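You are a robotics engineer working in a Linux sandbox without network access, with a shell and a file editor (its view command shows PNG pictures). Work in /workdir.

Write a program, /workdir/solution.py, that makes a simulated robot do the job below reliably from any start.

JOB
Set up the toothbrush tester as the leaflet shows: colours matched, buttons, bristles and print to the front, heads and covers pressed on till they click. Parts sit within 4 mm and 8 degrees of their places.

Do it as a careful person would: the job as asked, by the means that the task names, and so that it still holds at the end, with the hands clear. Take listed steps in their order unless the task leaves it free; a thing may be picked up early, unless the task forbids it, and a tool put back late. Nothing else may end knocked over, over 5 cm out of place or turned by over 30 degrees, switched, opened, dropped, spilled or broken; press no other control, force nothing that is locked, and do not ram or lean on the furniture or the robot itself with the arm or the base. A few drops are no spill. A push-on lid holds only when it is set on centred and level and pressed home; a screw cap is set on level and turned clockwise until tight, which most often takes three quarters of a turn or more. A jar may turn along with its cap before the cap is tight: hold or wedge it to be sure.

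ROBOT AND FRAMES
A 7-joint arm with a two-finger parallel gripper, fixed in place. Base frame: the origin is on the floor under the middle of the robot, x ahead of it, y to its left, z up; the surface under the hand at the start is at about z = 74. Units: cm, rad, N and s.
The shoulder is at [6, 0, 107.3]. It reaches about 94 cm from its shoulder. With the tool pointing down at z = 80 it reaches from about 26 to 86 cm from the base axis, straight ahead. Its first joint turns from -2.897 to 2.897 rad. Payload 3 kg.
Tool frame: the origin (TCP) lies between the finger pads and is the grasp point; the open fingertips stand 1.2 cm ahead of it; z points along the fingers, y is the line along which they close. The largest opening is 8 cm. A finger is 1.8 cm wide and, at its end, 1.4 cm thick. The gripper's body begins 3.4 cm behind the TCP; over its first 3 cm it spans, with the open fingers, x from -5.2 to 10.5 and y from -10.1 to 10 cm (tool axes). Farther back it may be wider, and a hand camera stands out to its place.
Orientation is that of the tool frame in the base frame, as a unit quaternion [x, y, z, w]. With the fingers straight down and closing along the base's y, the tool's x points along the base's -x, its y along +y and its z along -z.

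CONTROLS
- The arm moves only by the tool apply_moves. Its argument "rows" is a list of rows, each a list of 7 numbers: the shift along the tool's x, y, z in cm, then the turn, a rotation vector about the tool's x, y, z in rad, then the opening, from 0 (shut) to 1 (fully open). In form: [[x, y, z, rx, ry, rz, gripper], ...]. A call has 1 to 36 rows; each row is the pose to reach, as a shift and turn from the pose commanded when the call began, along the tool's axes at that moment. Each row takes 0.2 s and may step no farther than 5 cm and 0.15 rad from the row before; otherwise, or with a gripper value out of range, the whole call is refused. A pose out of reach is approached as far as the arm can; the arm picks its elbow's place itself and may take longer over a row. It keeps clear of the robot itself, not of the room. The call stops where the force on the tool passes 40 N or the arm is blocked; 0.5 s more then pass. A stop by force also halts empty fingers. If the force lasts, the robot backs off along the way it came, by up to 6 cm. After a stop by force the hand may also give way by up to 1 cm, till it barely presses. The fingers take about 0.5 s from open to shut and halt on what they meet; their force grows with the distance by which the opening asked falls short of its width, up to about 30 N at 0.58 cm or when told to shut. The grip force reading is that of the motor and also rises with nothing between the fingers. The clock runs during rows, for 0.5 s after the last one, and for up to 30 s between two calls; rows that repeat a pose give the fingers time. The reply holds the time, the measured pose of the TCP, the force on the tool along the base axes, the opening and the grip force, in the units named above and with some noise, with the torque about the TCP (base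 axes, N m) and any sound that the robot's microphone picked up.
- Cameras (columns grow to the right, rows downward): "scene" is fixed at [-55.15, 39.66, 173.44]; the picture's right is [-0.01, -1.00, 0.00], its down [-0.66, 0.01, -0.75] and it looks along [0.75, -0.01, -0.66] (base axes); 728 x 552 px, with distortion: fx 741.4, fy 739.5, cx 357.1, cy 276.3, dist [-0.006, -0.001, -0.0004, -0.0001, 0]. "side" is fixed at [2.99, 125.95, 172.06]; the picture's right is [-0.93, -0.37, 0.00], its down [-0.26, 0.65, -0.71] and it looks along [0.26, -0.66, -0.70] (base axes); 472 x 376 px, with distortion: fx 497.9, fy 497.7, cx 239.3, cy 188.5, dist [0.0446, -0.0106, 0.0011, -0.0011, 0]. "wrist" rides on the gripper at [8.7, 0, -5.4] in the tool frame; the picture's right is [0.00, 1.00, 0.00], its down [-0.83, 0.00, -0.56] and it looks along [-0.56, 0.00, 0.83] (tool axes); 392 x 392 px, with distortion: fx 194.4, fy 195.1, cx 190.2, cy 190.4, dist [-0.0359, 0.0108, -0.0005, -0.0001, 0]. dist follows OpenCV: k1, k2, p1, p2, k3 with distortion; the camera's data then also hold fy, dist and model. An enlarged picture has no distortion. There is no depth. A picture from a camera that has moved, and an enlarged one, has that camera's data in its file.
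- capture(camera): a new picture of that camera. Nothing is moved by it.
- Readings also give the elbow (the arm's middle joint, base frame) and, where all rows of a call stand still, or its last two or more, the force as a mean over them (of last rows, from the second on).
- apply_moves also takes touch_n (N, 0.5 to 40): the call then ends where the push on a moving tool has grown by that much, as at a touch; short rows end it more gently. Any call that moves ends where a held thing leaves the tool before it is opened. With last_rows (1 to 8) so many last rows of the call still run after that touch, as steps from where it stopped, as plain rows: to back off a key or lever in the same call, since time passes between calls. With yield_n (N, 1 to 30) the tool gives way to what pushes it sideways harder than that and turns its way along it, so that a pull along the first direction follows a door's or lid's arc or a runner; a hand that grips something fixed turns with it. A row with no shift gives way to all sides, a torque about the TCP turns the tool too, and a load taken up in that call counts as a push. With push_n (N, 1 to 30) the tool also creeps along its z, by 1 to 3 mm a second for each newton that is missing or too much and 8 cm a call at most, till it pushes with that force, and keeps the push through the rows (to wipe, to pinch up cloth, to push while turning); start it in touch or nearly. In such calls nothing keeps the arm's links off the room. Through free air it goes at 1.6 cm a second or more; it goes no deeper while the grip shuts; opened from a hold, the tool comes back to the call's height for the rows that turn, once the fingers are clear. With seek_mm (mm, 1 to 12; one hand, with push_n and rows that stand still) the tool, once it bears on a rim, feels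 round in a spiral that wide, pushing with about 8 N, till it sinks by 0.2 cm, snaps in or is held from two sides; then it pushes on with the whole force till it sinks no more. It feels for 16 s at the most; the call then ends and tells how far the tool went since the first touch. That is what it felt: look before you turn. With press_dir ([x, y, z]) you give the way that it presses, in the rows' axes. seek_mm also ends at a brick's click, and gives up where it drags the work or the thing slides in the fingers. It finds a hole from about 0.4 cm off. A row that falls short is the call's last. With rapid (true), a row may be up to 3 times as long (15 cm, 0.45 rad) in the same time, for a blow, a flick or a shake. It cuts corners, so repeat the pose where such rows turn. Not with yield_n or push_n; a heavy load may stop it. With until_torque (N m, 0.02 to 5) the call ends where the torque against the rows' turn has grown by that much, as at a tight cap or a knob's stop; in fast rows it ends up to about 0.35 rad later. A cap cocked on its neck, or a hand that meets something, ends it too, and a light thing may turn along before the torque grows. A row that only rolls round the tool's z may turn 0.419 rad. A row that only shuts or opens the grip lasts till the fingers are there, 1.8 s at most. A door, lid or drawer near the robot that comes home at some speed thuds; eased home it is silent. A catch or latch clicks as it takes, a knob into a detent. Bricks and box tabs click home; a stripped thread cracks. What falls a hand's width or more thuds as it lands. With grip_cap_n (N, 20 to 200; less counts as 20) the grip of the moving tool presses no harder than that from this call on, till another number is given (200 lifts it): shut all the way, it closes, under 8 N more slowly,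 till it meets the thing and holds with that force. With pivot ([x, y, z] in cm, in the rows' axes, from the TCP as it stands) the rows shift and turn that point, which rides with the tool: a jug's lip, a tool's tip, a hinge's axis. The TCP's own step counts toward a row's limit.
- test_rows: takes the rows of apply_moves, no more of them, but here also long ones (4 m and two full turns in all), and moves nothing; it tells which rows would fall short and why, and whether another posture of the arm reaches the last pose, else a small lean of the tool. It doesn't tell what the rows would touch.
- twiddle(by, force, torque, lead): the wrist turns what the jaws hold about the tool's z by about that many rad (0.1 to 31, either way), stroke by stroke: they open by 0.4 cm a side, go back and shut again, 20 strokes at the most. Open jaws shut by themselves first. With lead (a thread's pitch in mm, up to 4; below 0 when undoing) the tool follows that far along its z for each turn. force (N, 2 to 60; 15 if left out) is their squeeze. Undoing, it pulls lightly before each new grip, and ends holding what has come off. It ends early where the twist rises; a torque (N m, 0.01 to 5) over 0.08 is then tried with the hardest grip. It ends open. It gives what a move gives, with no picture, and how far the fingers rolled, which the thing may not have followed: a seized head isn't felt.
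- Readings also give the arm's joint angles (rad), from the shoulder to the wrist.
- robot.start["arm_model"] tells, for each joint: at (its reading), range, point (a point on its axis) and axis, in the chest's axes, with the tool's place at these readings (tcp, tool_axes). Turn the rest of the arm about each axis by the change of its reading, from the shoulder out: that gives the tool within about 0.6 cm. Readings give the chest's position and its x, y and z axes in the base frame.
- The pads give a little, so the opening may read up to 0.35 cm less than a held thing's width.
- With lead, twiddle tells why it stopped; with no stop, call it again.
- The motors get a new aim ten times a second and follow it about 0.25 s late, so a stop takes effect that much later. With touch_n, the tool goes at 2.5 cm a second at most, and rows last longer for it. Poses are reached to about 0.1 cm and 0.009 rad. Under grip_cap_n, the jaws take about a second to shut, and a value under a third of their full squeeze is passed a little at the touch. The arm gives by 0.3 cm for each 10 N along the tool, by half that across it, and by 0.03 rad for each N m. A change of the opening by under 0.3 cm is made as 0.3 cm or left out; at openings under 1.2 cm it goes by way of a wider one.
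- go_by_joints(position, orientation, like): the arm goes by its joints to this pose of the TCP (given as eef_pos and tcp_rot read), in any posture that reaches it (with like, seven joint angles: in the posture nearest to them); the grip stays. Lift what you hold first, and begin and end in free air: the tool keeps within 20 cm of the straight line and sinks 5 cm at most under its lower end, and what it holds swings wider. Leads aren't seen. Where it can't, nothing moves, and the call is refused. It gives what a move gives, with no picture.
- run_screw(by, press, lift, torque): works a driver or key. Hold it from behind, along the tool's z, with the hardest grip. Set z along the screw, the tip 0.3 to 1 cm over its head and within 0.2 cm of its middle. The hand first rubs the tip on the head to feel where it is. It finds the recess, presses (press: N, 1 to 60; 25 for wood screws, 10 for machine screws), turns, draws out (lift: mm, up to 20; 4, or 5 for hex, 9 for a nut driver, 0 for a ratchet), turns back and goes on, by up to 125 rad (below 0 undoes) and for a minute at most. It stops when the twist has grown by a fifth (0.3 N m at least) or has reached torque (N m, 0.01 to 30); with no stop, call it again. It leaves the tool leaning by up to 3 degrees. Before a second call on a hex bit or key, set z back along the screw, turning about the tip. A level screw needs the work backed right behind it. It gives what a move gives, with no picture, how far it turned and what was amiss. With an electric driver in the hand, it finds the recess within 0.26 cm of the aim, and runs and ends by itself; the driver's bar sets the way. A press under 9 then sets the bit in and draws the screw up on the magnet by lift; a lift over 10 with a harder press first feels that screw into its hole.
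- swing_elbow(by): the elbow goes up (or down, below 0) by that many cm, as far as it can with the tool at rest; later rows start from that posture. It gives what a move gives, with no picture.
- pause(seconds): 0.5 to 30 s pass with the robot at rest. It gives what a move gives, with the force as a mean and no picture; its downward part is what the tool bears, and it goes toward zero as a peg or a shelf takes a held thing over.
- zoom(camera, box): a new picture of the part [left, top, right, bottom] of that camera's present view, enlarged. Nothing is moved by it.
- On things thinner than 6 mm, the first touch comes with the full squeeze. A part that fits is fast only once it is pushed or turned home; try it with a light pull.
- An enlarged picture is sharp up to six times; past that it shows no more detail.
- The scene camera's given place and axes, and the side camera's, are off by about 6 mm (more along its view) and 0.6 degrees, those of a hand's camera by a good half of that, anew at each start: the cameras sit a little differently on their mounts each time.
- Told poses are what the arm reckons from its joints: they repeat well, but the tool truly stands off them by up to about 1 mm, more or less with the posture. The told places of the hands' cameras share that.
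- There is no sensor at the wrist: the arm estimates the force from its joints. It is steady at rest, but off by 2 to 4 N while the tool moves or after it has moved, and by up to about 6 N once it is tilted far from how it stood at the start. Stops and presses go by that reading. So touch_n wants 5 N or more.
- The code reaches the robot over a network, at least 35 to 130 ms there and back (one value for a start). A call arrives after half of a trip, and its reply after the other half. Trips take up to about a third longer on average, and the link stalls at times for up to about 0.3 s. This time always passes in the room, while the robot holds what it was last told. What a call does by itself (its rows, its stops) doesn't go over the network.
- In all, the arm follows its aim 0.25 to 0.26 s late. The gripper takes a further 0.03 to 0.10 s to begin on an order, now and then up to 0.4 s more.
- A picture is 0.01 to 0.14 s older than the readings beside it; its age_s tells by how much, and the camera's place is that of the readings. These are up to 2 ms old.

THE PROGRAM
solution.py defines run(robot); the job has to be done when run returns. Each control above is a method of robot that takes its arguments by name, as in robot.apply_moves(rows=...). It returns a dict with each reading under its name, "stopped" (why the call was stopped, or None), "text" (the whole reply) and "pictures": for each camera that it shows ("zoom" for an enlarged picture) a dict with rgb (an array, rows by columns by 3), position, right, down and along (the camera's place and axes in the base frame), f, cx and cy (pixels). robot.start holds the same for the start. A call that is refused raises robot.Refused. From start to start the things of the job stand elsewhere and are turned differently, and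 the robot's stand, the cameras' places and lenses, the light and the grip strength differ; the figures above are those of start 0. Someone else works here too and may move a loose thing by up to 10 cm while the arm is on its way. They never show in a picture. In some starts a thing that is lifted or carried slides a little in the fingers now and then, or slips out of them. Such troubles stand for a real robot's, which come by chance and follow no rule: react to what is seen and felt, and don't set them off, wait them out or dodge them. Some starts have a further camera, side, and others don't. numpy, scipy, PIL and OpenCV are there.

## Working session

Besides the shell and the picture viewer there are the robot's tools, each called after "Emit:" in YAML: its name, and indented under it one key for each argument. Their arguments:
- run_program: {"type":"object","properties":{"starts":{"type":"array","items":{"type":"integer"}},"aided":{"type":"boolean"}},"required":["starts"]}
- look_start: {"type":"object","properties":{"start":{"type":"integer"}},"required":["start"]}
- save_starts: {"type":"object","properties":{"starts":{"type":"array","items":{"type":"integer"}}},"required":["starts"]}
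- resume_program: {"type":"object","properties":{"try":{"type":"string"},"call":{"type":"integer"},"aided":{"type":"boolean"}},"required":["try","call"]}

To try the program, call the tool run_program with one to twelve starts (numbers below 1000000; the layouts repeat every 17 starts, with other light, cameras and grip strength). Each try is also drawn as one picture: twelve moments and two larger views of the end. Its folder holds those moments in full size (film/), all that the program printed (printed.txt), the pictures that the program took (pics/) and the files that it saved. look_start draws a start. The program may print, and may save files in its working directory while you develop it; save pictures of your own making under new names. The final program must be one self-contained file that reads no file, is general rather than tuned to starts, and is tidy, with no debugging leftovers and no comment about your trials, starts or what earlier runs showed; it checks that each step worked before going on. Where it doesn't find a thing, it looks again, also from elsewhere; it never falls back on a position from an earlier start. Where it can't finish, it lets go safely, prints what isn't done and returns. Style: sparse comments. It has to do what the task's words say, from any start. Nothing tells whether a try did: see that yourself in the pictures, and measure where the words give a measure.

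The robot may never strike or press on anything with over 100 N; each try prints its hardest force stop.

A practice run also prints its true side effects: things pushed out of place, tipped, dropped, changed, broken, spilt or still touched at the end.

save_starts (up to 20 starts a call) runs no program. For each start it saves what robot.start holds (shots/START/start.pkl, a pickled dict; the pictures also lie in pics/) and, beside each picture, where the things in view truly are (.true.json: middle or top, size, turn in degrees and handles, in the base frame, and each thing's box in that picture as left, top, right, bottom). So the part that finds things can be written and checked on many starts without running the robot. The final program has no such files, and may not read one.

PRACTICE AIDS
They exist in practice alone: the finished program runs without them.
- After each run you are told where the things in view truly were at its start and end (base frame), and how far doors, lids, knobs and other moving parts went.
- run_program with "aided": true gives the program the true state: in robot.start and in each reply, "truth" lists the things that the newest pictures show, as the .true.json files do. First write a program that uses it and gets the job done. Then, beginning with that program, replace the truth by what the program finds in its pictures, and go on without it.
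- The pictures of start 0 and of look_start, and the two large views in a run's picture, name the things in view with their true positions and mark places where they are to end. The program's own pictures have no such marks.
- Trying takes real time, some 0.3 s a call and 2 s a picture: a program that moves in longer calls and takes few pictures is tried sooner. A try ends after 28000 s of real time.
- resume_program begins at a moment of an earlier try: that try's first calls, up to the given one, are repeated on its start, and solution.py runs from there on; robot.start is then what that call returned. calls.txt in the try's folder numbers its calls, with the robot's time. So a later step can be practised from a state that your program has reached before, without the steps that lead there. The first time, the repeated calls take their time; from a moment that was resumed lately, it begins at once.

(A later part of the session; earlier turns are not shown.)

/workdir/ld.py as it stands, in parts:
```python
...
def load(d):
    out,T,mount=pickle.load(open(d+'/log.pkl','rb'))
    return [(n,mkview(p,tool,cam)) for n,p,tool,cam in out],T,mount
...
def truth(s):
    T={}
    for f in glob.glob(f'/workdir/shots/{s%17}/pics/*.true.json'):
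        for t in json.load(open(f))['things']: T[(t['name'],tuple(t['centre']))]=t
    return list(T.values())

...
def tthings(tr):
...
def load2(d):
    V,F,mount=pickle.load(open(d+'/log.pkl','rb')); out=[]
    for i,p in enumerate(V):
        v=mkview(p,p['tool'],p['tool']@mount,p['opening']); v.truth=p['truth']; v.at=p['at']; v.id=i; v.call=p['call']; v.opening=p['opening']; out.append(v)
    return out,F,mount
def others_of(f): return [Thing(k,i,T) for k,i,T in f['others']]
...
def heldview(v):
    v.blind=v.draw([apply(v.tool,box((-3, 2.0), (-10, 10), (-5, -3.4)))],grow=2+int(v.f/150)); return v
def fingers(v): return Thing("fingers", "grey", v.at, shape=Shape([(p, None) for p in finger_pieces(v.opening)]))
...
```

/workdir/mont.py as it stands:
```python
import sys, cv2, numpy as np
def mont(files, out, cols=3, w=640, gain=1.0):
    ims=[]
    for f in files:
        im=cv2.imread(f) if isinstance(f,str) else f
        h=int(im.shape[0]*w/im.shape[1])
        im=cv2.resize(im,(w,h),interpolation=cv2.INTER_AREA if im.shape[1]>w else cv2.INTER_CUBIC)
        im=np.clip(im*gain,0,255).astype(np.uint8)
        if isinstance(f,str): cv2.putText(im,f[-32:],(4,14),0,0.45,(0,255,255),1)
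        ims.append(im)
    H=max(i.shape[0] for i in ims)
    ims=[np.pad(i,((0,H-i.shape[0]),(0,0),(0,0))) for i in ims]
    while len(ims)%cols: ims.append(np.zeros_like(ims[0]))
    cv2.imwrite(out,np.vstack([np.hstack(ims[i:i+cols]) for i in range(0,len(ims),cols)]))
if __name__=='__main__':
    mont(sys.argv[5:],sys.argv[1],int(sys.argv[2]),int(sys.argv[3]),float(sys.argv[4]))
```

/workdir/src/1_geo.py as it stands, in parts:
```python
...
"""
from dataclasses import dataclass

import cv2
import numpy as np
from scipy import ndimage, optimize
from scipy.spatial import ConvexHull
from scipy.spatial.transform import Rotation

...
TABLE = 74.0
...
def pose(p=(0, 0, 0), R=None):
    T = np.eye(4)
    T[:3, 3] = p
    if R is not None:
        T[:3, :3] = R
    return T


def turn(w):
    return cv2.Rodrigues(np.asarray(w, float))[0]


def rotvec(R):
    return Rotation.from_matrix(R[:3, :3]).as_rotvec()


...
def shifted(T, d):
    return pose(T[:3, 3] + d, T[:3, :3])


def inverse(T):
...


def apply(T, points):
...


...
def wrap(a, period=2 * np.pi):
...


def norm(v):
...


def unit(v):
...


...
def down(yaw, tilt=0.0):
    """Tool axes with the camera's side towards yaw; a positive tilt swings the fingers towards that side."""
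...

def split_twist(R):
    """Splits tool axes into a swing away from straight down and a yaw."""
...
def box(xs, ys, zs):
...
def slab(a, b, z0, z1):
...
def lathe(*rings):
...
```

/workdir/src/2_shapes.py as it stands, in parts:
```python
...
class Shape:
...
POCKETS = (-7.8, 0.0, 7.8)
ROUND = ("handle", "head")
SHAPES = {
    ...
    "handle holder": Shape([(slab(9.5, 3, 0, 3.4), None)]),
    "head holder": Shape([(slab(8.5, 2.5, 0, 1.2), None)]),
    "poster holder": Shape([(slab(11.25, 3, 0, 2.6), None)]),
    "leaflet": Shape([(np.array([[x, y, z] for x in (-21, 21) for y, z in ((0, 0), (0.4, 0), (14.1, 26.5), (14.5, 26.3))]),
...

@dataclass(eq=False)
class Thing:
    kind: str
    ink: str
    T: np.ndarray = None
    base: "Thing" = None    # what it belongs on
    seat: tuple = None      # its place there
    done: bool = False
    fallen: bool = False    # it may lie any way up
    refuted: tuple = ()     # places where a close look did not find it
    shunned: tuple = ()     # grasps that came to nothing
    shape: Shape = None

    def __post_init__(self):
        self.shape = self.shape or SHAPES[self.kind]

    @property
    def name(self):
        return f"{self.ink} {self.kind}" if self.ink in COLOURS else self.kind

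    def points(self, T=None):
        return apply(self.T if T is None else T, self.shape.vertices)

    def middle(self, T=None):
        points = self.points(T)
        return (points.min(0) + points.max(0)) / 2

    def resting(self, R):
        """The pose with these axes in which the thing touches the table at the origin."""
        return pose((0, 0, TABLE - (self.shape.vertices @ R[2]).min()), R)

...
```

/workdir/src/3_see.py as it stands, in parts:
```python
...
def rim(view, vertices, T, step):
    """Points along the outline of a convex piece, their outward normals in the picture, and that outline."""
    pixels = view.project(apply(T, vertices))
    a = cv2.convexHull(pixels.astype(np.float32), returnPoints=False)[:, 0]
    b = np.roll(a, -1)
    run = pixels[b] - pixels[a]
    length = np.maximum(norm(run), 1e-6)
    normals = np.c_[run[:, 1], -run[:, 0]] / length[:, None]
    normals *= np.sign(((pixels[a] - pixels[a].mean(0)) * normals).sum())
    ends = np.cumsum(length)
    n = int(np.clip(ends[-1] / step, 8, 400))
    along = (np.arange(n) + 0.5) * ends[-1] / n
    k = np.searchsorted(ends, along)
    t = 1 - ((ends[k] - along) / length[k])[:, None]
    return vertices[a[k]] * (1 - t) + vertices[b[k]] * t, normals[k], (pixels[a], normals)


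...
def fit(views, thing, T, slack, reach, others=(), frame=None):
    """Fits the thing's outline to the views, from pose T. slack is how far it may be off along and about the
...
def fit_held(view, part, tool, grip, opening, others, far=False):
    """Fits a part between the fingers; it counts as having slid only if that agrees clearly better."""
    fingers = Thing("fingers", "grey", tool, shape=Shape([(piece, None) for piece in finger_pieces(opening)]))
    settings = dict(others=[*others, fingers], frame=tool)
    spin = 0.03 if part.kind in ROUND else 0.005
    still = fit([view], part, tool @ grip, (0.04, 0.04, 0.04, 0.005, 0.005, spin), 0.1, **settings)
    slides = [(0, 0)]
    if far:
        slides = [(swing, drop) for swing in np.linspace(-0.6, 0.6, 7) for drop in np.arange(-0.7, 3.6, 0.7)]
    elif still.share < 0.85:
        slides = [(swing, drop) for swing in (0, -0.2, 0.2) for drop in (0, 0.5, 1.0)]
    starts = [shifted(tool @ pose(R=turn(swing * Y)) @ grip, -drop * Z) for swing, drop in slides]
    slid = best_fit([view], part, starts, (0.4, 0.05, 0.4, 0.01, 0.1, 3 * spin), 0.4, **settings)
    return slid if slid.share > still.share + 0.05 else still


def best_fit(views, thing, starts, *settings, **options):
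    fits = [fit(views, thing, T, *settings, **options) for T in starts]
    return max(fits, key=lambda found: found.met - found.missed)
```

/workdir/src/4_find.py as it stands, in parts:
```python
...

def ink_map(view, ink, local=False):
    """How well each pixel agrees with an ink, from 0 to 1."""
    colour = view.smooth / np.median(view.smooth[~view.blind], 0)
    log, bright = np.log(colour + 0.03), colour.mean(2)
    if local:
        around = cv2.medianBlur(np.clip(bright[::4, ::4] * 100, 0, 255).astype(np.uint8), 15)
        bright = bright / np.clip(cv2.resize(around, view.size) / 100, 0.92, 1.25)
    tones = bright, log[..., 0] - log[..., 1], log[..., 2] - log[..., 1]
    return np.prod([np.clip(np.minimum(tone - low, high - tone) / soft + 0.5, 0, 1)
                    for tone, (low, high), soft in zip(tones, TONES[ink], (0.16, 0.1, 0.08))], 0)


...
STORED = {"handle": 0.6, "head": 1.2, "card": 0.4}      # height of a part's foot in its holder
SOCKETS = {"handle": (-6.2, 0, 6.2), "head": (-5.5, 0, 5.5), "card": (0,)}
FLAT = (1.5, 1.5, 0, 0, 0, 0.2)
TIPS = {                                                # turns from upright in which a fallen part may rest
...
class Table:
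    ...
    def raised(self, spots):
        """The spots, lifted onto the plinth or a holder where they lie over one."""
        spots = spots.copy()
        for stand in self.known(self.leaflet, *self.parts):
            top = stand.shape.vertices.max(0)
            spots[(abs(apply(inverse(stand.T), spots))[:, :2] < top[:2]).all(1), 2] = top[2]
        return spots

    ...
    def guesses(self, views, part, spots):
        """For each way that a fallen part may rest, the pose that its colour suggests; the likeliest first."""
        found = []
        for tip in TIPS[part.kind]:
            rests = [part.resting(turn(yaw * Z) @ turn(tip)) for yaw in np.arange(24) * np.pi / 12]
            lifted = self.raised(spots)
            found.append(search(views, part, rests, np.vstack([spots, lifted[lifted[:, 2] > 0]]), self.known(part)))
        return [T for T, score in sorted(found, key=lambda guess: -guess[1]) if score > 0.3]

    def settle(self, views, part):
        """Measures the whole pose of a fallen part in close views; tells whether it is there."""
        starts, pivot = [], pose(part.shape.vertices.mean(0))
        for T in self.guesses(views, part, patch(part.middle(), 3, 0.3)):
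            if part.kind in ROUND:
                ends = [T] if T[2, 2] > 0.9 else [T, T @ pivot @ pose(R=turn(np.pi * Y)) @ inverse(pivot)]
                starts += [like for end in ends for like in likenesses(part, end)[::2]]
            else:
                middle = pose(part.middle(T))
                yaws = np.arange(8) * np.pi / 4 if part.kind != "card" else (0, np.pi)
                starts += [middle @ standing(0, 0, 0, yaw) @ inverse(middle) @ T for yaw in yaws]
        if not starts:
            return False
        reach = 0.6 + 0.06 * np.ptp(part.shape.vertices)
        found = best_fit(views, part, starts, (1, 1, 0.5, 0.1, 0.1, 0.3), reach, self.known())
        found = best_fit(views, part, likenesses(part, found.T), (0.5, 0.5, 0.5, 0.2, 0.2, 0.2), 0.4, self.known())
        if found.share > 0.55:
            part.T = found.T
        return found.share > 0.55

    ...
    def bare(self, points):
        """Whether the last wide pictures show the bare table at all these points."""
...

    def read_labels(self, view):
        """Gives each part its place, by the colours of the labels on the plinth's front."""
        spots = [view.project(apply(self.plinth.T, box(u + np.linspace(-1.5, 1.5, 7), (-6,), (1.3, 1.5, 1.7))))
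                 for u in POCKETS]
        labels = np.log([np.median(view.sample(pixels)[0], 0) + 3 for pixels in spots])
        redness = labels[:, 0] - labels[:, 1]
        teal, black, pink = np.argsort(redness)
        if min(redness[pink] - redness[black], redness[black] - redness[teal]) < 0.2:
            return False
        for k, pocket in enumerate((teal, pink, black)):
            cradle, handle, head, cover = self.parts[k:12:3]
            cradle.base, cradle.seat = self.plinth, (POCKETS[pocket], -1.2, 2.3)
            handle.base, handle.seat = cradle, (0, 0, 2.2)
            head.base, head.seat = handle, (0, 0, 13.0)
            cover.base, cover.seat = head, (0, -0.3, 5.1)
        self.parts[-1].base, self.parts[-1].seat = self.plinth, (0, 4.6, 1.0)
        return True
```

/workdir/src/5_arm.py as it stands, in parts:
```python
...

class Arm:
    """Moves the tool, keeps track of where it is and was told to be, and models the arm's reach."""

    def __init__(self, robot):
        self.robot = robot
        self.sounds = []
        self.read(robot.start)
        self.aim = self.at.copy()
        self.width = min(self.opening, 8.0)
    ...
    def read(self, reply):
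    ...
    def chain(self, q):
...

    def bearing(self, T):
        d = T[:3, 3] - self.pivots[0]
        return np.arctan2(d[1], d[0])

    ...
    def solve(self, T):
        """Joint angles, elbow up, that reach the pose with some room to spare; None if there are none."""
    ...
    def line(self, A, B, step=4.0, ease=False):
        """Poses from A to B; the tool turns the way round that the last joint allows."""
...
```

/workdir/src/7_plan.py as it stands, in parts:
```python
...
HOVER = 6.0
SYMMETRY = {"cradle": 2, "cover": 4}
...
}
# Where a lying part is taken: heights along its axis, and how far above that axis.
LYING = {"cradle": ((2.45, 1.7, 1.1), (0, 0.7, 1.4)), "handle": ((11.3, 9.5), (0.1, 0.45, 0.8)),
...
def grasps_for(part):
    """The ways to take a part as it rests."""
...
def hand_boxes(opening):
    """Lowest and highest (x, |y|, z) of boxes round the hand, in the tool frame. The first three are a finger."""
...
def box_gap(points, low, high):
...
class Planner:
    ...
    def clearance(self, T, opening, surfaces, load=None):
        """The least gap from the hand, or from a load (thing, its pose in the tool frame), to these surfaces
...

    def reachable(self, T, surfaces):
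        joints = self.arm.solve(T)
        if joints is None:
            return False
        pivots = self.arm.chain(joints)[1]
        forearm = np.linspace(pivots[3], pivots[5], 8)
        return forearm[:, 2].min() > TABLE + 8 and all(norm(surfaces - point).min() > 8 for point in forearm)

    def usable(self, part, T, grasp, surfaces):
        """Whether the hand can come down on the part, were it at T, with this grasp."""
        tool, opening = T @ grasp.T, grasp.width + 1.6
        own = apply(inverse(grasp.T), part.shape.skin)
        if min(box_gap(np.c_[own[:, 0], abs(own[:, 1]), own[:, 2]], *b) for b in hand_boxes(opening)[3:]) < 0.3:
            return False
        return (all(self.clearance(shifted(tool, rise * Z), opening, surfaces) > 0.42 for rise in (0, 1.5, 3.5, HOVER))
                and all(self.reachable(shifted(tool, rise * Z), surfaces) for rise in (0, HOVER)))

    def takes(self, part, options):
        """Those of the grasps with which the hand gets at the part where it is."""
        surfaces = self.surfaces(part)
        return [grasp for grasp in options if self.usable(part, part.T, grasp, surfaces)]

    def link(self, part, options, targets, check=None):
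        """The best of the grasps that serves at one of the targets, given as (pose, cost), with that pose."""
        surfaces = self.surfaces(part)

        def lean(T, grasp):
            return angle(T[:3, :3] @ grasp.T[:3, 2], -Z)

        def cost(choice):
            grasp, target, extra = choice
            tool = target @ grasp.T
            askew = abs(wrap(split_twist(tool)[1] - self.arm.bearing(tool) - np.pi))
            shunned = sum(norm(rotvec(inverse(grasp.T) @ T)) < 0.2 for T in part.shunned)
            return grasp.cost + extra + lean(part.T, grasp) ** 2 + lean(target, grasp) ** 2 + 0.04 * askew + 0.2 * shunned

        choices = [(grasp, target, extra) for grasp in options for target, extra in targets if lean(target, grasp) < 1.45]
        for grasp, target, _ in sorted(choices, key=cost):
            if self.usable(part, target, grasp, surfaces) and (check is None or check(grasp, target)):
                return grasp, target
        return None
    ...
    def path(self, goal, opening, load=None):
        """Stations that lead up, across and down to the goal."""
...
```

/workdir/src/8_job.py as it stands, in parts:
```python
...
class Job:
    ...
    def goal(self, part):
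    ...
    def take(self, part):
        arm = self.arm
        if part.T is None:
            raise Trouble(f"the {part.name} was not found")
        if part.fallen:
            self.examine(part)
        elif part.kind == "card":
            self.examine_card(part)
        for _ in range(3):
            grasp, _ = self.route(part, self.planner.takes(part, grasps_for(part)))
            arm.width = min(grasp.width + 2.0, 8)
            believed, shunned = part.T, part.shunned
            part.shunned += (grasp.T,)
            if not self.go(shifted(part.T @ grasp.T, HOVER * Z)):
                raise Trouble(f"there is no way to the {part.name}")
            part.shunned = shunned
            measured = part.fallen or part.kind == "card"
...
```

Emit:
run_program:
  starts: [7,10,15,16]
  aided: true

```text
start 7: the program ran to its end; ended at 55 s after 27 calls; force stops 0; side effects: none; picture: runs/018_start7/film.png
truly, at the start (base frame, cm): brush cradle middle [20.8, 55.2, 75.6], turned -33.0 degrees; teal toothbrush handle middle [27.6, 74.1, 82.0], turned -48.0 degrees; brush cradle middle [42.8, 61.6, 75.6], turned -116.0 degrees; pink toothbrush handle middle [31.7, 69.5, 82.0], turned -48.0 degrees; brush cradle middle [26.4, 35.1, 75.6], turned -98.0 degrees; black toothbrush handle middle [23.5, 78.7, 82.0], turned -48.0 degrees; back card middle [69.7, 32.0, 81.4], turned -26.0 degrees; teal brush head middle [59.4, 23.3, 78.7], turned -49.0 degrees; teal head cover middle [42.0, 19.6, 75.0], turned -16.0 degrees; pink brush head middle [52.2, 31.6, 78.7], turned -49.0 degrees; pink head cover middle [66.4, 18.5, 75.0], turned -57.0 degrees; black brush head middle [55.8, 27.5, 78.7], turned -49.0 degrees; black head cover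 middle [45.4, 27.1, 75.0], turned -65.0 degrees; head holder middle [55.9, 27.6, 75.3], turned -49.0 degrees
truly, at the end (base frame, cm): brush cradle middle [20.8, 55.2, 75.6], turned -33.0 degrees; teal toothbrush handle middle [27.6, 74.1, 82.0], turned -48.0 degrees; brush cradle middle [42.8, 61.6, 75.6], turned -116.0 degrees; pink toothbrush handle middle [31.7, 69.5, 82.0], turned -48.0 degrees; brush cradle middle [26.4, 35.1, 75.6], turned -98.0 degrees; black toothbrush handle middle [23.5, 78.7, 82.0], turned -48.0 degrees; back card middle [69.7, 32.0, 81.4], turned -26.0 degrees; teal brush head middle [59.4, 23.3, 78.7], turned -49.0 degrees; teal head cover middle [42.0, 19.6, 75.0], turned -16.0 degrees; pink brush head middle [52.2, 31.6, 78.7], turned -49.0 degrees; pink head cover middle [66.4, 18.5, 75.0], turned -57.0 degrees; black brush head middle [55.8, 27.5, 78.7], turned -49.0 degrees; black head cover middle [45.4, 27.1, 75.0], turned -65.0 degrees; tester plinth middle [39.9, 47.0, 75.5], turned -45.0 degrees; head holder middle [55.9, 27.6, 75.3], turned -49.0 degrees; handle holder middle [27.6, 74.1, 75.7], turned -48.0 degrees

start 10: the program ran to its end; ended at 51 s after 25 calls; force stops 0; side effects: none; picture: runs/018_start10/film.png
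truly, at the start (base frame, cm): brush cradle middle [11.2, 62.0, 75.6], turned -68.0 degrees; teal toothbrush handle middle [17.5, 72.3, 82.0], turned -39.0 degrees; brush cradle middle [-3.7, 70.5, 75.6], turned 47.0 degrees; pink toothbrush handle middle [22.3, 68.4, 82.0], turned -39.0 degrees; brush cradle middle [20.1, 47.1, 75.6], turned 154.0 degrees; black toothbrush handle middle [12.6, 76.2, 82.0], turned -39.0 degrees; back card middle [61.7, 38.8, 81.4], turned -45.0 degrees; teal brush head middle [57.2, 27.9, 78.7], turned -42.0 degrees; teal head cover middle [43.0, 31.5, 75.0], turned -55.0 degrees; pink brush head middle [49.0, 35.2, 78.7], turned -42.0 degrees; pink head cover middle [51.3, 18.6, 75.0], turned -13.0 degrees; black brush head middle [53.1, 31.5, 78.7], turned -42.0 degrees; black head cover middle [38.3, 28.4, 75.0], turned 107.0 degrees; tester plinth middle [36.4, 50.6, 75.5], turned -45.0 degrees; head holder middle [53.2, 31.6, 75.3], turned -42.0 degrees; poster holder middle [61.7, 38.8, 75.3], turned -45.0 degrees
truly, at the end (base frame, cm): brush cradle middle [11.2, 62.0, 75.6], turned -68.0 degrees; teal toothbrush handle middle [17.5, 72.3, 82.0], turned -39.0 degrees; brush cradle middle [-3.7, 70.5, 75.6], turned 47.0 degrees; pink toothbrush handle middle [22.3, 68.4, 82.0], turned -39.0 degrees; brush cradle middle [20.1, 47.1, 75.6], turned 154.0 degrees; black toothbrush handle middle [12.6, 76.2, 82.0], turned -39.0 degrees; back card middle [61.7, 38.8, 81.4], turned -45.0 degrees; teal brush head middle [57.2, 27.9, 78.7], turned -42.0 degrees; teal head cover middle [43.0, 31.5, 75.0], turned -55.0 degrees; pink brush head middle [49.0, 35.2, 78.7], turned -42.0 degrees; pink head cover middle [51.3, 18.6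, 75.0], turned -13.0 degrees; black brush head middle [53.1, 31.5, 78.7], turned -42.0 degrees; black head cover middle [38.3, 28.4, 75.0], turned 107.0 degrees; tester plinth middle [36.4, 50.6, 75.5], turned -45.0 degrees; head holder middle [53.2, 31.6, 75.3], turned -42.0 degrees; handle holder middle [17.5, 72.3, 75.7], turned -39.0 degrees

start 15: the program ran to its end; ended at 53 s after 27 calls; force stops 0; side effects: none; picture: runs/018_start15/film.png
truly, at the start (base frame, cm): brush cradle middle [19.3, 59.6, 75.6], turned -54.0 degrees; teal toothbrush handle middle [28.8, 66.9, 82.0], turned -40.0 degrees; brush cradle middle [38.4, 69.6, 75.6], turned 24.0 degrees; pink toothbrush handle middle [33.6, 63.0, 82.0], turned -40.0 degrees; brush cradle middle [26.1, 48.5, 75.6], turned 124.0 degrees; black toothbrush handle middle [24.1, 70.9, 82.0], turned -40.0 degrees; back card middle [73.9, 28.1, 81.4], turned -54.0 degrees; teal brush head middle [66.6, 22.0, 78.7], turned -42.0 degrees; teal head cover middle [53.1, 18.6, 75.0], turned 141.0 degrees; pink brush head middle [58.4, 29.3, 78.7], turned -42.0 degrees; pink head cover middle [70.6, 17.6, 75.0], turned -30.0 degrees; black brush head middle [62.5, 25.7, 78.7], turned -42.0 degrees; black head cover middle [48.3, 19.5, 75.0], turned -69.0 degrees; tester plinth middle [47.0, 47.0, 75.5], turned -45.0 degrees; handle holder middle [28.8, 66.9, 75.7], turned -40.0 degrees
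truly, at the end (base frame, cm): brush cradle middle [19.3, 59.6, 75.6], turned -54.0 degrees; teal toothbrush handle middle [28.8, 66.9, 82.0], turned -40.0 degrees; brush cradle middle [38.4, 69.6, 75.6], turned 24.0 degrees; pink toothbrush handle middle [33.6, 63.0, 82.0], turned -40.0 degrees; brush cradle middle [26.1, 48.5, 75.6], turned 124.0 degrees; black toothbrush handle middle [24.1, 70.9, 82.0], turned -40.0 degrees; back card middle [73.9, 28.1, 81.4], turned -54.0 degrees; teal brush head middle [66.6, 22.0, 78.7], turned -42.0 degrees; teal head cover middle [53.1, 18.6, 75.0], turned 141.0 degrees; pink brush head middle [58.4, 29.3, 78.7], turned -42.0 degrees; pink head cover middle [70.6, 17.6, 75.0], turned -30.0 degrees; black brush head middle [62.5, 25.7, 78.7], turned -42.0 degrees; black head cover middle [48.3, 19.5, 75.0], turned -69.0 degrees; tester plinth middle [47.0, 47.0, 75.5], turned -45.0 degrees; head holder middle [62.5, 25.7, 75.3], turned -42.0 degrees; handle holder middle [28.8, 66.9, 75.7], turned -40.0 degrees

start 16: the program ran to its end; ended at 58 s after 29 calls; force stops 0; side effects: none; picture: runs/018_start16/film.png
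truly, at the start (base frame, cm): brush cradle middle [21.7, 56.8, 75.6], turned -38.0 degrees; teal toothbrush handle middle [32.6, 61.2, 82.0], turned -39.0 degrees; brush cradle middle [57.8, 52.1, 75.6], turned 178.0 degrees; pink toothbrush handle middle [37.4, 57.3, 82.0], turned -39.0 degrees; brush cradle middle [37.6, 35.4, 75.6], turned 85.0 degrees; black toothbrush handle middle [27.7, 65.0, 82.0], turned -39.0 degrees; back card middle [78.1, 34.9, 81.4], turned -42.0 degrees; teal brush head middle [72.3, 16.9, 78.7], turned -28.0 degrees; teal head cover middle [53.8, 24.7, 75.0], turned -90.0 degrees; pink brush head middle [62.7, 22.2, 78.7], turned -28.0 degrees; pink head cover middle [62.0, 12.6, 75.0], turned -71.0 degrees; black brush head middle [67.5, 19.5, 78.7], turned -28.0 degrees; black head cover middle [43.2, 24.8, 75.0], turned -18.0 degrees; head holder middle [67.6, 19.7, 75.3], turned -28.0 degrees
truly, at the end (base frame, cm): brush cradle middle [21.7, 56.8, 75.6], turned -38.0 degrees; teal toothbrush handle middle [32.6, 61.2, 82.0], turned -39.0 degrees; brush cradle middle [57.8, 52.1, 75.6], turned 178.0 degrees; pink toothbrush handle middle [37.4, 57.3, 82.0], turned -39.0 degrees; brush cradle middle [37.6, 35.4, 75.6], turned 85.0 degrees; black toothbrush handle middle [27.7, 65.0, 82.0], turned -39.0 degrees; back card middle [78.1, 34.9, 81.4], turned -42.0 degrees; teal brush head middle [72.3, 16.9, 78.7], turned -28.0 degrees; teal head cover middle [53.8, 24.7, 75.0], turned -90.0 degrees; pink brush head middle [62.7, 22.2, 78.7], turned -28.0 degrees; pink head cover middle [62.0, 12.6, 75.0], turned -71.0 degrees; black brush head middle [67.5, 19.5, 78.7], turned -28.0 degrees; black head cover middle [43.2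, 24.8, 75.0], turned -18.0 degrees; tester plinth middle [50.6, 43.5, 75.5], turned -45.0 degrees; handle holder middle [32.6, 61.2, 75.7], turned -39.0 degrees; head holder middle [67.6, 19.7, 75.3], turned -28.0 degrees
```

```bash
cd /workdir; python - <<'E'
from ld import *
L={}
for s in range(17):
    t=truth(s)
    for d in sorted(glob.glob('runs/*_start*')):
        if int(d.split('start')[-1])%17!=s: continue
        if os.path.exists(d+'/truth.pkl'): t=t+pickle.load(open(d+'/truth.pkl','rb'))
        elif d>='runs/011' and os.path.exists(d+'/log.pkl'):
            V=pickle.load(open(d+'/log.pkl','rb'))[0]; t=t+[x for v in V[:12] for k,i,x in v['truth']]
    th=tthings(t); L[s]=[(x.kind,x.ink,x.T) for x in th]; print(s,len(th),end='; ')
pickle.dump(L,open('layouts.pkl','wb'))
st=pickle.load(open('shots/0/start.pkl','rb')); print(st['arm_model'])
class R: start=st
a=Arm(R)
for n,q,p,r in pickle.load(open('runs/018_start7/q.pkl','rb')):
    T=pose(p,Rotation.from_quat(r).as_matrix()); s=a.solve(T); print(n,np.array(q),s, a.chain(q)[1][5]-a.chain(s)[1][5])
E
```

```text
0 18; 1 18; 2 18; 3 18; 4 18; 5 18; 6 18; 7 18; 8 18; 9 18; 10 18; 11 18; 12 18; 13 18; 14 18; 15 18; 16 18; {'at': [0.50649, -0.21415, 0.00436, 2.4555, 0.0007, 0.90042, 0.51033], 'range': [[-2.86234, 2.86234], [-1.72788, 1.72788], [-2.86234, 2.86234], [0.10472, 3.03687], [-2.86234, 2.86234], [-0.57596, 3.12414], [-3.64774, 2.07694]], 'point': [[6.0, 0.0, 0.0], [6.0, 0.0, 0.0], [0.13, -3.26, 30.88], [7.16, 0.68, 32.63], [37.89, 17.88, 15.23], [37.89, 17.88, 15.23], [45.56, 22.17, 4.53]], 'axis': [[0.0, 0.0, 1.0], [-0.4851, 0.8745, 0.0], [-0.1858, -0.1031, 0.9772], [-0.4888, 0.8724, -0.0009], [0.6837, 0.3824, -0.6215], [-0.4883, 0.8727, -0.0003], [-0.0001, -0.0004, -1.0]], 'slides': [False, False,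 False, False, False, False, False], 'tcp': [45.56, 22.17, -5.47], 'tool_axes': [[-1.0, 0.0001, 0.0001], [0.0001, 1.0, -0.0004], [-0.0001, -0.0004, -1.0]]}
2 [ 0.424 -0.653 -0.049  2.505 -0.033  1.288  0.393] [ 0.365 -0.653  0.     2.505 -0.003  1.288  0.364] [ 0.133 -0.255 -0.018]
3 [ 0.497 -0.14  -0.084  2.07  -0.003  1.433  0.051] [ 0.409 -0.139  0.     2.07   0.006  1.433  0.041] [ 0.032 -0.107  0.038]
5 [ 1.218  0.703  0.4    0.993 -0.119  1.634  0.761] [1.445 0.671 0.006 0.996 0.116 1.632 0.66 ] [ 0.913 -0.045 -0.124]
7 [ 0.857  0.262  0.349  1.691 -0.01   1.388  0.417] [1.165 0.246 0.003 1.693 0.071 1.387 0.361] [ 0.506 -0.149 -0.027]
9 [ 0.703 -0.138  0.244  1.993 -0.033  0.902  0.178] [ 0.964 -0.134 -0.002  1.993 -0.081  0.904  0.211] [-0.21   0.159 -0.003]
11 [ 0.614  0.11   0.168  1.878 -0.017  1.353 -0.002] [ 0.776  0.108 -0.     1.879 -0.001  1.351 -0.015] [ 0.114 -0.081  0.021]
13 [ 0.421  0.195  0.026  1.714 -0.07   1.419 -0.326] [ 0.447  0.194 -0.003  1.718 -0.065  1.416 -0.331] [ 0.064 -0.008  0.078]
15 [ 0.784  0.567  0.175  1.517 -0.033  1.429  0.171] [0.92  0.559 0.002 1.519 0.05  1.427 0.119] [ 0.357 -0.216 -0.012]
17 [0.829 0.182 0.058 2.058 0.262 0.915 1.436] [0.871 0.18  0.015 2.058 0.271 0.914 1.431] [ 0.076 -0.025 -0.079]
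19 [ 0.794  0.237  0.234  1.963 -0.293  1.058 -1.002] [ 1.026  0.23  -0.012  1.966 -0.23   1.045 -1.046] [ 0.361 -0.146  0.036]
20 [ 0.794  0.239  0.234  1.96  -0.293  1.058 -1.002] [ 1.026  0.232 -0.012  1.964 -0.23   1.045 -1.044] [ 0.366 -0.142  0.092]
22 [ 0.674  0.04   0.187  2.323  0.126  0.686 -0.822] [ 0.854  0.04   0.006  2.323  0.137  0.686 -0.828] [ 0.01  -0.028  0.033]
24 [ 0.709 -0.019  0.353  2.176 -0.021  0.963  0.984] [ 1.064 -0.019 -0.001  2.178 -0.029  0.963  0.989] [-0.044  0.079  0.018]
26 [ 0.688 -0.061  0.291  2.581 -0.105  0.346  0.288] [ 0.976 -0.059 -0.004  2.581 -0.149  0.347  0.32 ] [-0.253  0.162 -0.043]
```

```bash
cd /workdir; python - <<'E'
import re
def sub(f,a,b,cnt=1):
    s=open(f).read(); assert a in s,(f,a); open(f,'w').write(s.replace(a,b,cnt))
sub('src/3_see.py','''    ends = np.cumsum(length)
    n = int(np.clip(ends[-1] / step, 8, 400))
    along = (np.arange(n) + 0.5) * ends[-1] / n
    k = np.searchsorted(ends, along)
    t = 1 - ((ends[k] - along) / length[k])[:, None]
''','''    n = int(np.clip(length.sum() / step, 8, 400))
    # A board that is seen edge-on shows its place only by its two ends, so these count for more.
    edge_on = len(vertices) == 8 and cv2.contourArea(pixels[a].astype(np.float32)) < 0.02 * length.sum() ** 2
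    tips = edge_on & (length > 2) & (length < 0.04 * length.sum())
    length = np.where(tips, 0.2 * length.sum(), length)
    ends = np.cumsum(length)
    along = (np.arange(n) + 0.5) * ends[-1] / n
    k = np.searchsorted(ends, along)
    t = 1 - (ends[k] - along) / length[k]
    t = np.where(tips[k], 0.35 + 0.3 * t, t)[:, None]
''')
E
cat > t.py <<'E'
from ld import *
ims=[]
def tpose(v):
    t=[t for k,i,t in v.truth if k=='card'][0]; return t
for d,ids in (('runs/017_start106',[107,108,110]),('runs/017_start107',[136,141,148,151]),('runs/017_start108',[115,117,123]),('runs/017_start103',[135,136,138])):
    V,F,m=load2(d)
    for i in ids:
        f=[f for f in F if f['views']==[i] and f['kind']=='card'][0]; v=heldview(V[i]); card=Thing('card','sky'); t=tpose(v); oth=others_of(f)+[fingers(v)]
        r=fit([v],card,f['T0'],(0.04,0.04,0.04,.005,.005,.005),0.1,oth,v.at); out=[]
        for sw,dx,dz in ((0,0,0),(0.1,0,0),(-0.1,0,0),(0,.8,0),(0,0,.8),(0.3,0,.3)):
            T=v.at@pose((dx,0,dz),turn(sw*Y))@inverse(v.at)@f['T0']
            s0=fit([v],card,T,(0.04,0.04,0.04,.005,.005,.005),0.1,oth,v.at).share
            q=fit([v],card,T,(0.6,0.05,0.6,.01,.2,.015),1.5,oth,v.at)
            out.append('%.2f>%.2f/%.1f'%(s0,q.share,norm(card.middle(q.T)-t['centre'])))
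        print(d[-3:],i,'%.2f %.1f'%(r.share,norm(card.middle(f['T0'])-t['centre'])),*out)
E
python t.py
```

```text
106 107 0.83 0.2 0.83>0.99/0.2 0.78>0.95/0.8 0.85>0.99/0.2 0.96>0.97/0.6 0.81>0.99/0.5 0.90>0.96/1.6
106 108 0.99 0.2 0.99>0.99/0.2 0.78>0.99/0.1 0.85>0.99/0.2 0.93>0.99/0.5 0.81>0.99/0.5 0.88>0.96/1.6
106 110 0.92 0.2 0.92>1.00/0.2 1.00>1.00/0.9 0.85>1.00/0.2 0.97>1.00/1.0 0.82>1.00/0.5 0.88>0.99/1.6
107 136 0.99 0.1 0.99>0.99/0.1 0.74>0.98/1.1 0.68>0.99/0.2 0.80>0.99/0.6 0.69>0.99/0.5 0.60>0.59/3.1
107 141 1.00 0.1 1.00>1.00/0.1 0.67>1.00/0.1 0.68>1.00/0.1 0.67>0.97/0.5 0.71>1.00/0.6 0.47>0.47/3.6
107 148 0.72 3.8 0.72>0.92/3.4 0.77>0.93/3.5 0.81>0.97/3.2 0.72>0.85/3.7 0.91>0.91/4.4 0.73>0.93/4.4
107 151 0.72 3.9 0.72>0.86/3.7 0.87>0.85/3.9 0.65>0.94/3.0 0.71>0.70/4.2 0.91>0.90/4.5 0.74>0.89/4.7
108 115 0.98 0.1 0.98>1.00/0.1 0.71>0.92/1.2 0.70>1.00/0.2 0.95>0.98/0.6 0.65>0.91/0.6 0.62>0.64/3.5
108 117 0.68 3.2 0.68>0.81/3.2 0.68>0.80/3.4 0.64>0.78/2.8 0.69>0.69/3.9 0.84>0.82/4.2 0.73>0.87/4.3
108 123 0.77 3.2 0.77>0.79/3.0 0.71>0.80/3.2 0.85>0.86/2.7 0.77>0.82/3.1 0.94>0.94/3.8 0.74>0.95/3.9
103 135 1.00 0.1 1.00>0.83/1.2 0.84>0.83/0.9 0.68>0.83/1.4 0.79>0.84/0.6 1.00>0.81/1.4 0.72>1.00/0.6
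103 136 1.00 0.1 1.00>0.83/1.6 0.81>0.82/1.3 0.69>0.83/1.8 0.79>0.84/1.0 1.00>0.82/1.7 0.71>1.00/0.8
103 138 0.95 0.1 0.95>0.83/1.5 0.85>0.83/1.2 0.69>0.82/1.8 0.67>0.83/0.9 1.00>0.80/1.6 0.74>1.00/0.5
```

```bash
cd /workdir; cat > ed.py <<'E'
def sub(f,a,b,cnt=1):
    f='/workdir/src/'+f if '/' not in f else f
    s=open(f).read(); assert a in s,(f,a); open(f,'w').write(s.replace(a,b,cnt))
def between(f,a,b,new):
    f='/workdir/src/'+f if '/' not in f else f
    s=open(f).read(); i=s.index(a); j=s.index(b,i) if b else len(s); open(f,'w').write(s[:i]+new+s[j:])
E
python - <<'E'
from ed import *
sub('1_geo.py','from dataclasses import dataclass\n','from dataclasses import dataclass, replace\nfrom functools import cache, lru_cache\n')
sub('1_geo.py','from scipy import ndimage, optimize','from scipy import optimize')
sub('2_shapes.py','''Shape([(slab(8.5, 2.5, 0, 1.2), None)]),''','''Shape([(slab(8.5, 2.5, 0, 1.2), None)]
                         + [(lathe((1.2, 0.18), (2.6, 0.18)) + u * X, "steel") for u in SOCKETS["head"]]),''')
sub('2_shapes.py','''ROUND = (''','''SOCKETS = {"handle": (-6.2, 0, 6.2), "head": (-5.5, 0, 5.5)}
ROUND = (''')
sub('4_find.py','''SOCKETS = {"handle": (-6.2, 0, 6.2), "head": (-5.5, 0, 5.5), "card": (0,)}\n''','')
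sub('2_shapes.py','''    shunned: tuple = ()     # grasps that came to nothing
''','''    shunned: tuple = ()     # grasps that came to nothing
    tries: int = 0
''')
sub('2_shapes.py','''    def resting(self, R):''','''    @property
    def size(self):
        return np.ptp(self.shape.vertices, axis=0).max()

    def resting(self, R):''')
sub('4_find.py','top = stand.shape.vertices.max(0)','top = stand.shape.solids[0][0].max(0)')
sub('4_find.py','def ink_map(','@lru_cache(200)\ndef ink_map(')
sub('4_find.py','(0, 4.6, 1.0)','(0, 4.6, 1.2)')
sub('4_find.py','0.06 * np.ptp(part.shape.vertices)','0.06 * part.size')
sub('4_find.py','''        starts, pivot = [], pose(''','''        starts, pivot = [part.T], pose(''')
sub('4_find.py','''        if not starts:
            return False
''','')
sub('3_see.py','''    fits = [fit(views, thing, T, *settings, **options) for T in starts]
    return max(fits, key=lambda found: found.met - found.missed)''','''    fits = [fit(views, thing, T, *settings, **options) for T in starts]
    return max(fits, key=lambda found: (thing.points(found.T)[:, 2].min() > TABLE - 0.4, found.met - found.missed))''')
sub('3_see.py','''    spin = 0.03 if''','''    if part.kind == "card":
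        return fit([view], part, tool @ grip, (0.1, 0.05, 0.1, 0.01, 0.005, 0.01), 0.3, **settings)
    spin = 0.03 if''')

# arm
sub('5_arm.py','''    def bearing(self, T):''','''    def limbs(self, q):
        """Balls that fill the wrist and the forearm, as their centres and radii."""
        _, pivots, axes = self.chain(q)
        back = axes[4] * np.sign(axes[4] @ (pivots[3] - pivots[5]))
        return pivots[5] + LIMBS[:, :2] @ np.array([axes[5], back]), LIMBS[:, 2]

    def bearing(self, T):''')
sub('5_arm.py','''class Arm:''','''# Places from the wrist's centre, along the sixth axis and towards the elbow, and the arm's radius there.
LIMBS = np.array([(0, 0, 6), (4, 0, 6), (7.5, 0, 6), (9, 7, 3.5), (8.5, 13, 3.5), (5, 18, 5.5), (0, 22, 6), (0, 30, 7)])


class Arm:''')

between('7_plan.py','@dataclass(eq=False)','# Where a lying','''@dataclass(eq=False)
class Grasp:
    T: np.ndarray       # the tool's pose in the thing's frame
    width: float
    cost: float = 0.0
    play: float = 1.8   # how much wider the fingers stand as they come down


def grasps(points, yaws, tilts, width, cost=0.0):
    return [Grasp(pose(point, down(yaw, tilt)), width, cost + 0.05 * k)
            for k, point in enumerate(points) for yaw in yaws for tilt in tilts]


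FRONT, BACK = -np.pi / 2, np.pi / 2
TILTS = (0, -0.25, 0.25, -0.5, 0.5)
ASIDE = (0, -0.5, 0.5, -1, 1, -1.57, 1.57, -2.3, 2.3, 3.14)
GRASPS = {
    "cradle": grasps([(0, 0, 2.2), (0, 0, 2.55)], (FRONT, BACK), TILTS + (-0.8, 0.8), 4.0)
    + grasps([(0, 0, 2.2), (0, 0, 2.55)], (0, np.pi), TILTS + (-0.8, 0.8), 4.8, 0.03),
    "handle": [grasp for a in ASIDE for grasp in grasps([(0, 0, 12)], [FRONT + a], TILTS, 2.35, 0.3 * abs(a))],
    "head": [grasp for a in ASIDE for grasp in grasps([(0, 0, 4.9)], [FRONT + a], TILTS, 0.9, 0.3 * abs(a))],
    "cover": grasps([(0, 0, 1.6), (0, 0, 1.9)], (FRONT, BACK, 0, np.pi), TILTS, 1.9),
    "card": [grasp for side in (-1, 1) for way, cost in ((1, 0), (-1, 2.5)) for grasp in
             grasps([(9.0 * side, 0, 13.0)], [0 if side * way > 0 else np.pi],
                    -way * np.array([0, 0.3, 0.6, 0.85, 0.95, 1.05, 1.2]), 0.3, cost)],
}
''')
between('7_plan.py','    def reachable(',None,'''    def reachable(self, T, surfaces):
        """Whether the arm gets the tool to the pose with its wrist and forearm well clear of these surfaces."""
        joints = self.arm.solve(T)
        if joints is None:
            return False
        centres, radii = self.arm.limbs(joints)
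        return (np.minimum(centres[:, 2] - TABLE, cdist(centres, surfaces).min(1)) > radii + 2.5).all()

    def usable(self, part, T, grasp, surfaces):
        """Whether the hand can come down on the part, were it at T, with this grasp."""
        tool, opening = T @ grasp.T, grasp.width + grasp.play
        own = apply(inverse(grasp.T), part.shape.skin)
        if min(box_gap(np.c_[own[:, 0], abs(own[:, 1]), own[:, 2]], *b) for b in hand_boxes(opening)[3:]) < 0.3:
            return False
        return (all(self.clearance(shifted(tool, rise * Z), opening, surfaces) > 0.42 for rise in (0, 1.5, 3.5, HOVER))
                and all(self.reachable(shifted(tool, rise * Z), surfaces) for rise in (0, HOVER)))

    def takes(self, part):
        """The grasps with which the hand gets at the part where it is."""
        surfaces, found = self.surfaces(part), []
        for grasp in grasps_for(part):
            options = grasp, replace(grasp, play=0.9, cost=grasp.cost + 0.7)
            found += [option for option in options if self.usable(part, part.T, option, surfaces)][:1]
        return found

    def link(self, part, options, targets, check=None):
        """The best of the grasps that serves at one of the targets, given as (pose, cost), with that pose."""
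        surfaces = self.surfaces(part)

        def lean(T, grasp):
            return np.arccos(np.clip(-T[2, :3] @ grasp.T[:3, 2], -1, 1))

        def cost(choice):
            grasp, target, extra = choice
            tool = target @ grasp.T
            askew = abs(wrap(split_twist(tool)[1] - self.arm.bearing(tool) - np.pi))
            shunned = sum(norm(rotvec(inverse(grasp.T) @ T)) < 0.2 for T in part.shunned)
            leans = lean(part.T, grasp) ** 2 + lean(target, grasp) ** 2
            return grasp.cost + extra + leans + 0.04 * askew + 0.2 * shunned

        choices = [(grasp, target, extra) for grasp in options for target, extra in targets if lean(target, grasp) < 1.45]
        for grasp, target, _ in sorted(choices, key=cost):
            if self.usable(part, target, grasp, surfaces) and (check is None or check(grasp, target)):
                return grasp, target
        return None

    def room(self, part, T, surfaces):
        """The gap round the part, were it at T."""
        corners = part.shape.vertices
        return box_gap(apply(inverse(T), surfaces), corners.min(0), corners.max(0))

    def stopovers(self, part):
        """Poses on free spots of the table, with their costs, from which the part is easier to take."""
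        surfaces, plinth = self.surfaces(part), self.table.plinth.T
        spots = apply(plinth, box(np.arange(-39, 40, 3), np.arange(-21, 16, 3), (0,)))
        around = lathe((0, 4))[::4]
        spots = spots[self.table.bare((spots[:, None] + around).reshape(-1, 3)).reshape(len(spots), -1).all(1)]
        room = np.minimum(cdist(spots[:, :2], surfaces[:, :2]).min(1), 13)
        chosen = []
        for k in np.argsort(0.25 * abs(norm(spots[:, :2]) - 52) - room):
            if room[k] > 4 and len(chosen) < 6 and all(norm(spots[k] - spot) > 8 for spot in chosen):
                chosen.append(spots[k])
        rests = [(np.eye(3), 0.0)]
        if part.kind in SYMMETRY:
            angles = ((0.4, 1), (1.57, 2), (1.95, 3)) if part.T[2, 2] < -0.5 else ((0.4, 1),)
            rests += [(turn(tip * axis), cost) for tip, cost in angles for axis in (X, -X, Y, -Y)]
        if part.T[2, 2] < 0.8 and part.kind != "card":
            rests.append((part.T[:3, :3], 5))
        found = []
        for k, spot in enumerate(chosen):
            for R, cost in rests:
                for yaw in np.arange(12) * np.pi / 6:
                    T = part.resting(turn(yaw * Z) @ R)
                    T = shifted(T, (spot - part.middle(T)) * (1, 1, 0))
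                    if self.room(part, T, surfaces) > 2 and self.table.bears(part, T):
                        found.append((T, cost + 0.1 * k))
        return found

    def way_out(self, part):
        """Where to set the shut fingertips on a part that is hemmed in, and the shift that draws it clear."""
        surfaces, skin = self.surfaces(part), apply(part.T, part.shape.skin)
        top = skin[skin[:, 2] > skin[:, 2].max() - 0.1].mean(0) + 1.3 * Z
        others = surfaces[surfaces[:, 2] > skin[:, 2].min() + 0.2]
        ways = [way for way in lathe((0, 4.5))[::2] if self.table.bears(part, shifted(part.T, way))]
        merits = [sum(self.room(part, shifted(part.T, t * way), others) for t in (0.2, 0.5, 1)) for way in ways]
        for k in np.argsort(merits)[:-4:-1]:
            for aside in np.arange(-7, 8) * np.pi / 12:
                tool = pose(top, down(self.arm.bearing(part.T) + np.pi + aside))
                stations = [shifted(tool, d) for d in (HOVER * Z, 0 * Z, ways[k] / 2, ways[k])]
                if all(self.clearance(T, 0, surfaces) > 0.3 and self.reachable(T, surfaces) for T in stations):
                    return tool, ways[k]
        return None

    def path(self, goal, opening, load=None):
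        """Stations that lead up, across and down to the goal, drawn in where the arm's reach is short."""
        arm, start = self.arm, self.arm.aim
        surfaces = self.surfaces(*(load or ())[:1])
        if not self.reachable(goal, surfaces):
            return None
        ends = start, goal
        needs = [min(1.5, self.clearance(T, opening, surfaces, load) - 0.15) for T in ends]
        near = norm(goal[:2, 3] - start[:2, 3]) < 3

        def clear(poses, need):
            return all(self.clearance(T, opening, surfaces, load) >= need for T in poses)

        @cache
        def station(end, height, pull):
            T = ends[end]
            over = shifted(T, (height - T[2, 3]) * Z - pull * turn(arm.bearing(T) * Z) @ X)
            fine = np.allclose(over, T) or self.reachable(over, surfaces) and clear(arm.line(T, over, 1.5), needs[end])
            return over if fine else None

        heights = np.r_[start[2, 3], goal[2, 3], np.arange(TABLE + 8, TABLE + 60, 2.5)]
        options = [(z, *pulls) for z in heights for pulls in box((0, 6, 14, 24), (0, 6, 14, 24), (0,))[:, :2]]
        for height, *pulls in sorted(options, key=lambda o: abs(o[0] - start[2, 3]) + abs(o[0] - goal[2, 3])
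                                     - 0.1 * o[0] + 1.5 * (o[1] + o[2])):
            first, second = (station(end, height, pull) for end, pull in enumerate(pulls))
            if first is None or second is None:
                continue
            across = arm.line(first, second, 2.0)
            if not near and load and min(load[0].points(T @ load[1])[:, 2].min() for T in across) < TABLE + 4.5:
                continue
            if clear(across, min(needs) if near else 2.0) and all(self.reachable(T, surfaces) for T in across[-3::-3]):
                return [first, second, goal]
        return None
''')
sub('1_geo.py','from scipy.spatial.transform','from scipy.spatial.distance import cdist\nfrom scipy.spatial.transform')
sub('4_find.py','''    def read_labels(''','''    def bears(self, part, T):
        """Whether the table reaches under the whole of the part, were it at T."""
        points = part.points(T)
        corners = cv2.boxPoints(cv2.minAreaRect(points[:, :2].astype(np.float32)))
        return self.bare(np.c_[corners, np.full(4, TABLE)]).all()

    def read_labels(''')
# lying cubes can also be taken end to end
between('7_plan.py','    if part.kind in ROUND:\n        across','    found = []\n    for axis','''    if part.kind in ROUND:
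        across = [(unit(np.cross(R[:, 2], Z)), 2.45 if part.kind == "handle" else 0.9)]
    else:
        across = [(R[:, k], np.ptp(part.shape.vertices[:, k])) for k in range(3) if abs(R[2, k]) < 0.35]
''')
E
sed -n '/^# Where a lying/,/^def hand_boxes/p' src/7_plan.py
```

```text
# Where a lying part is taken: heights along its axis, and how far above that axis.
LYING = {"cradle": ((2.45, 1.7, 1.1), (0, 0.7, 1.4)), "handle": ((11.3, 9.5), (0.1, 0.45, 0.8)),
         "head": ((4.9,), (0.4, 0.7, 0.95)), "cover": ((1.5, 1.0), (0.45, 0.8)), "card": ((), ())}


def grasps_for(part):
    """The ways to take a part as it rests."""
    R = part.T[:3, :3]
    if R[2, 2] > 0.8:
        return GRASPS[part.kind]
    if part.kind in ROUND:
        across = [(unit(np.cross(R[:, 2], Z)), 2.45 if part.kind == "handle" else 0.9)]
    else:
        across = [(R[:, k], np.ptp(part.shape.vertices[:, k])) for k in range(3) if abs(R[2, k]) < 0.35]
    found = []
    for axis, width in across:
        for y in (axis, -axis):
            z = -unit(Z - y * y[2])
            axes = np.c_[np.cross(y, z), y, z]
            heights, lifts = LYING[part.kind]
            found += [Grasp(inverse(part.T) @ pose(apply(part.T, height * Z) - lift * z, axes @ turn(tilt * Y)),
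                            width, 0.05 * k + 0.3 * lift)
                      for k, height in enumerate(heights) for lift in lifts for tilt in np.arange(-0.45, 0.8, 0.15)]
    return found


def hand_boxes(opening):
```

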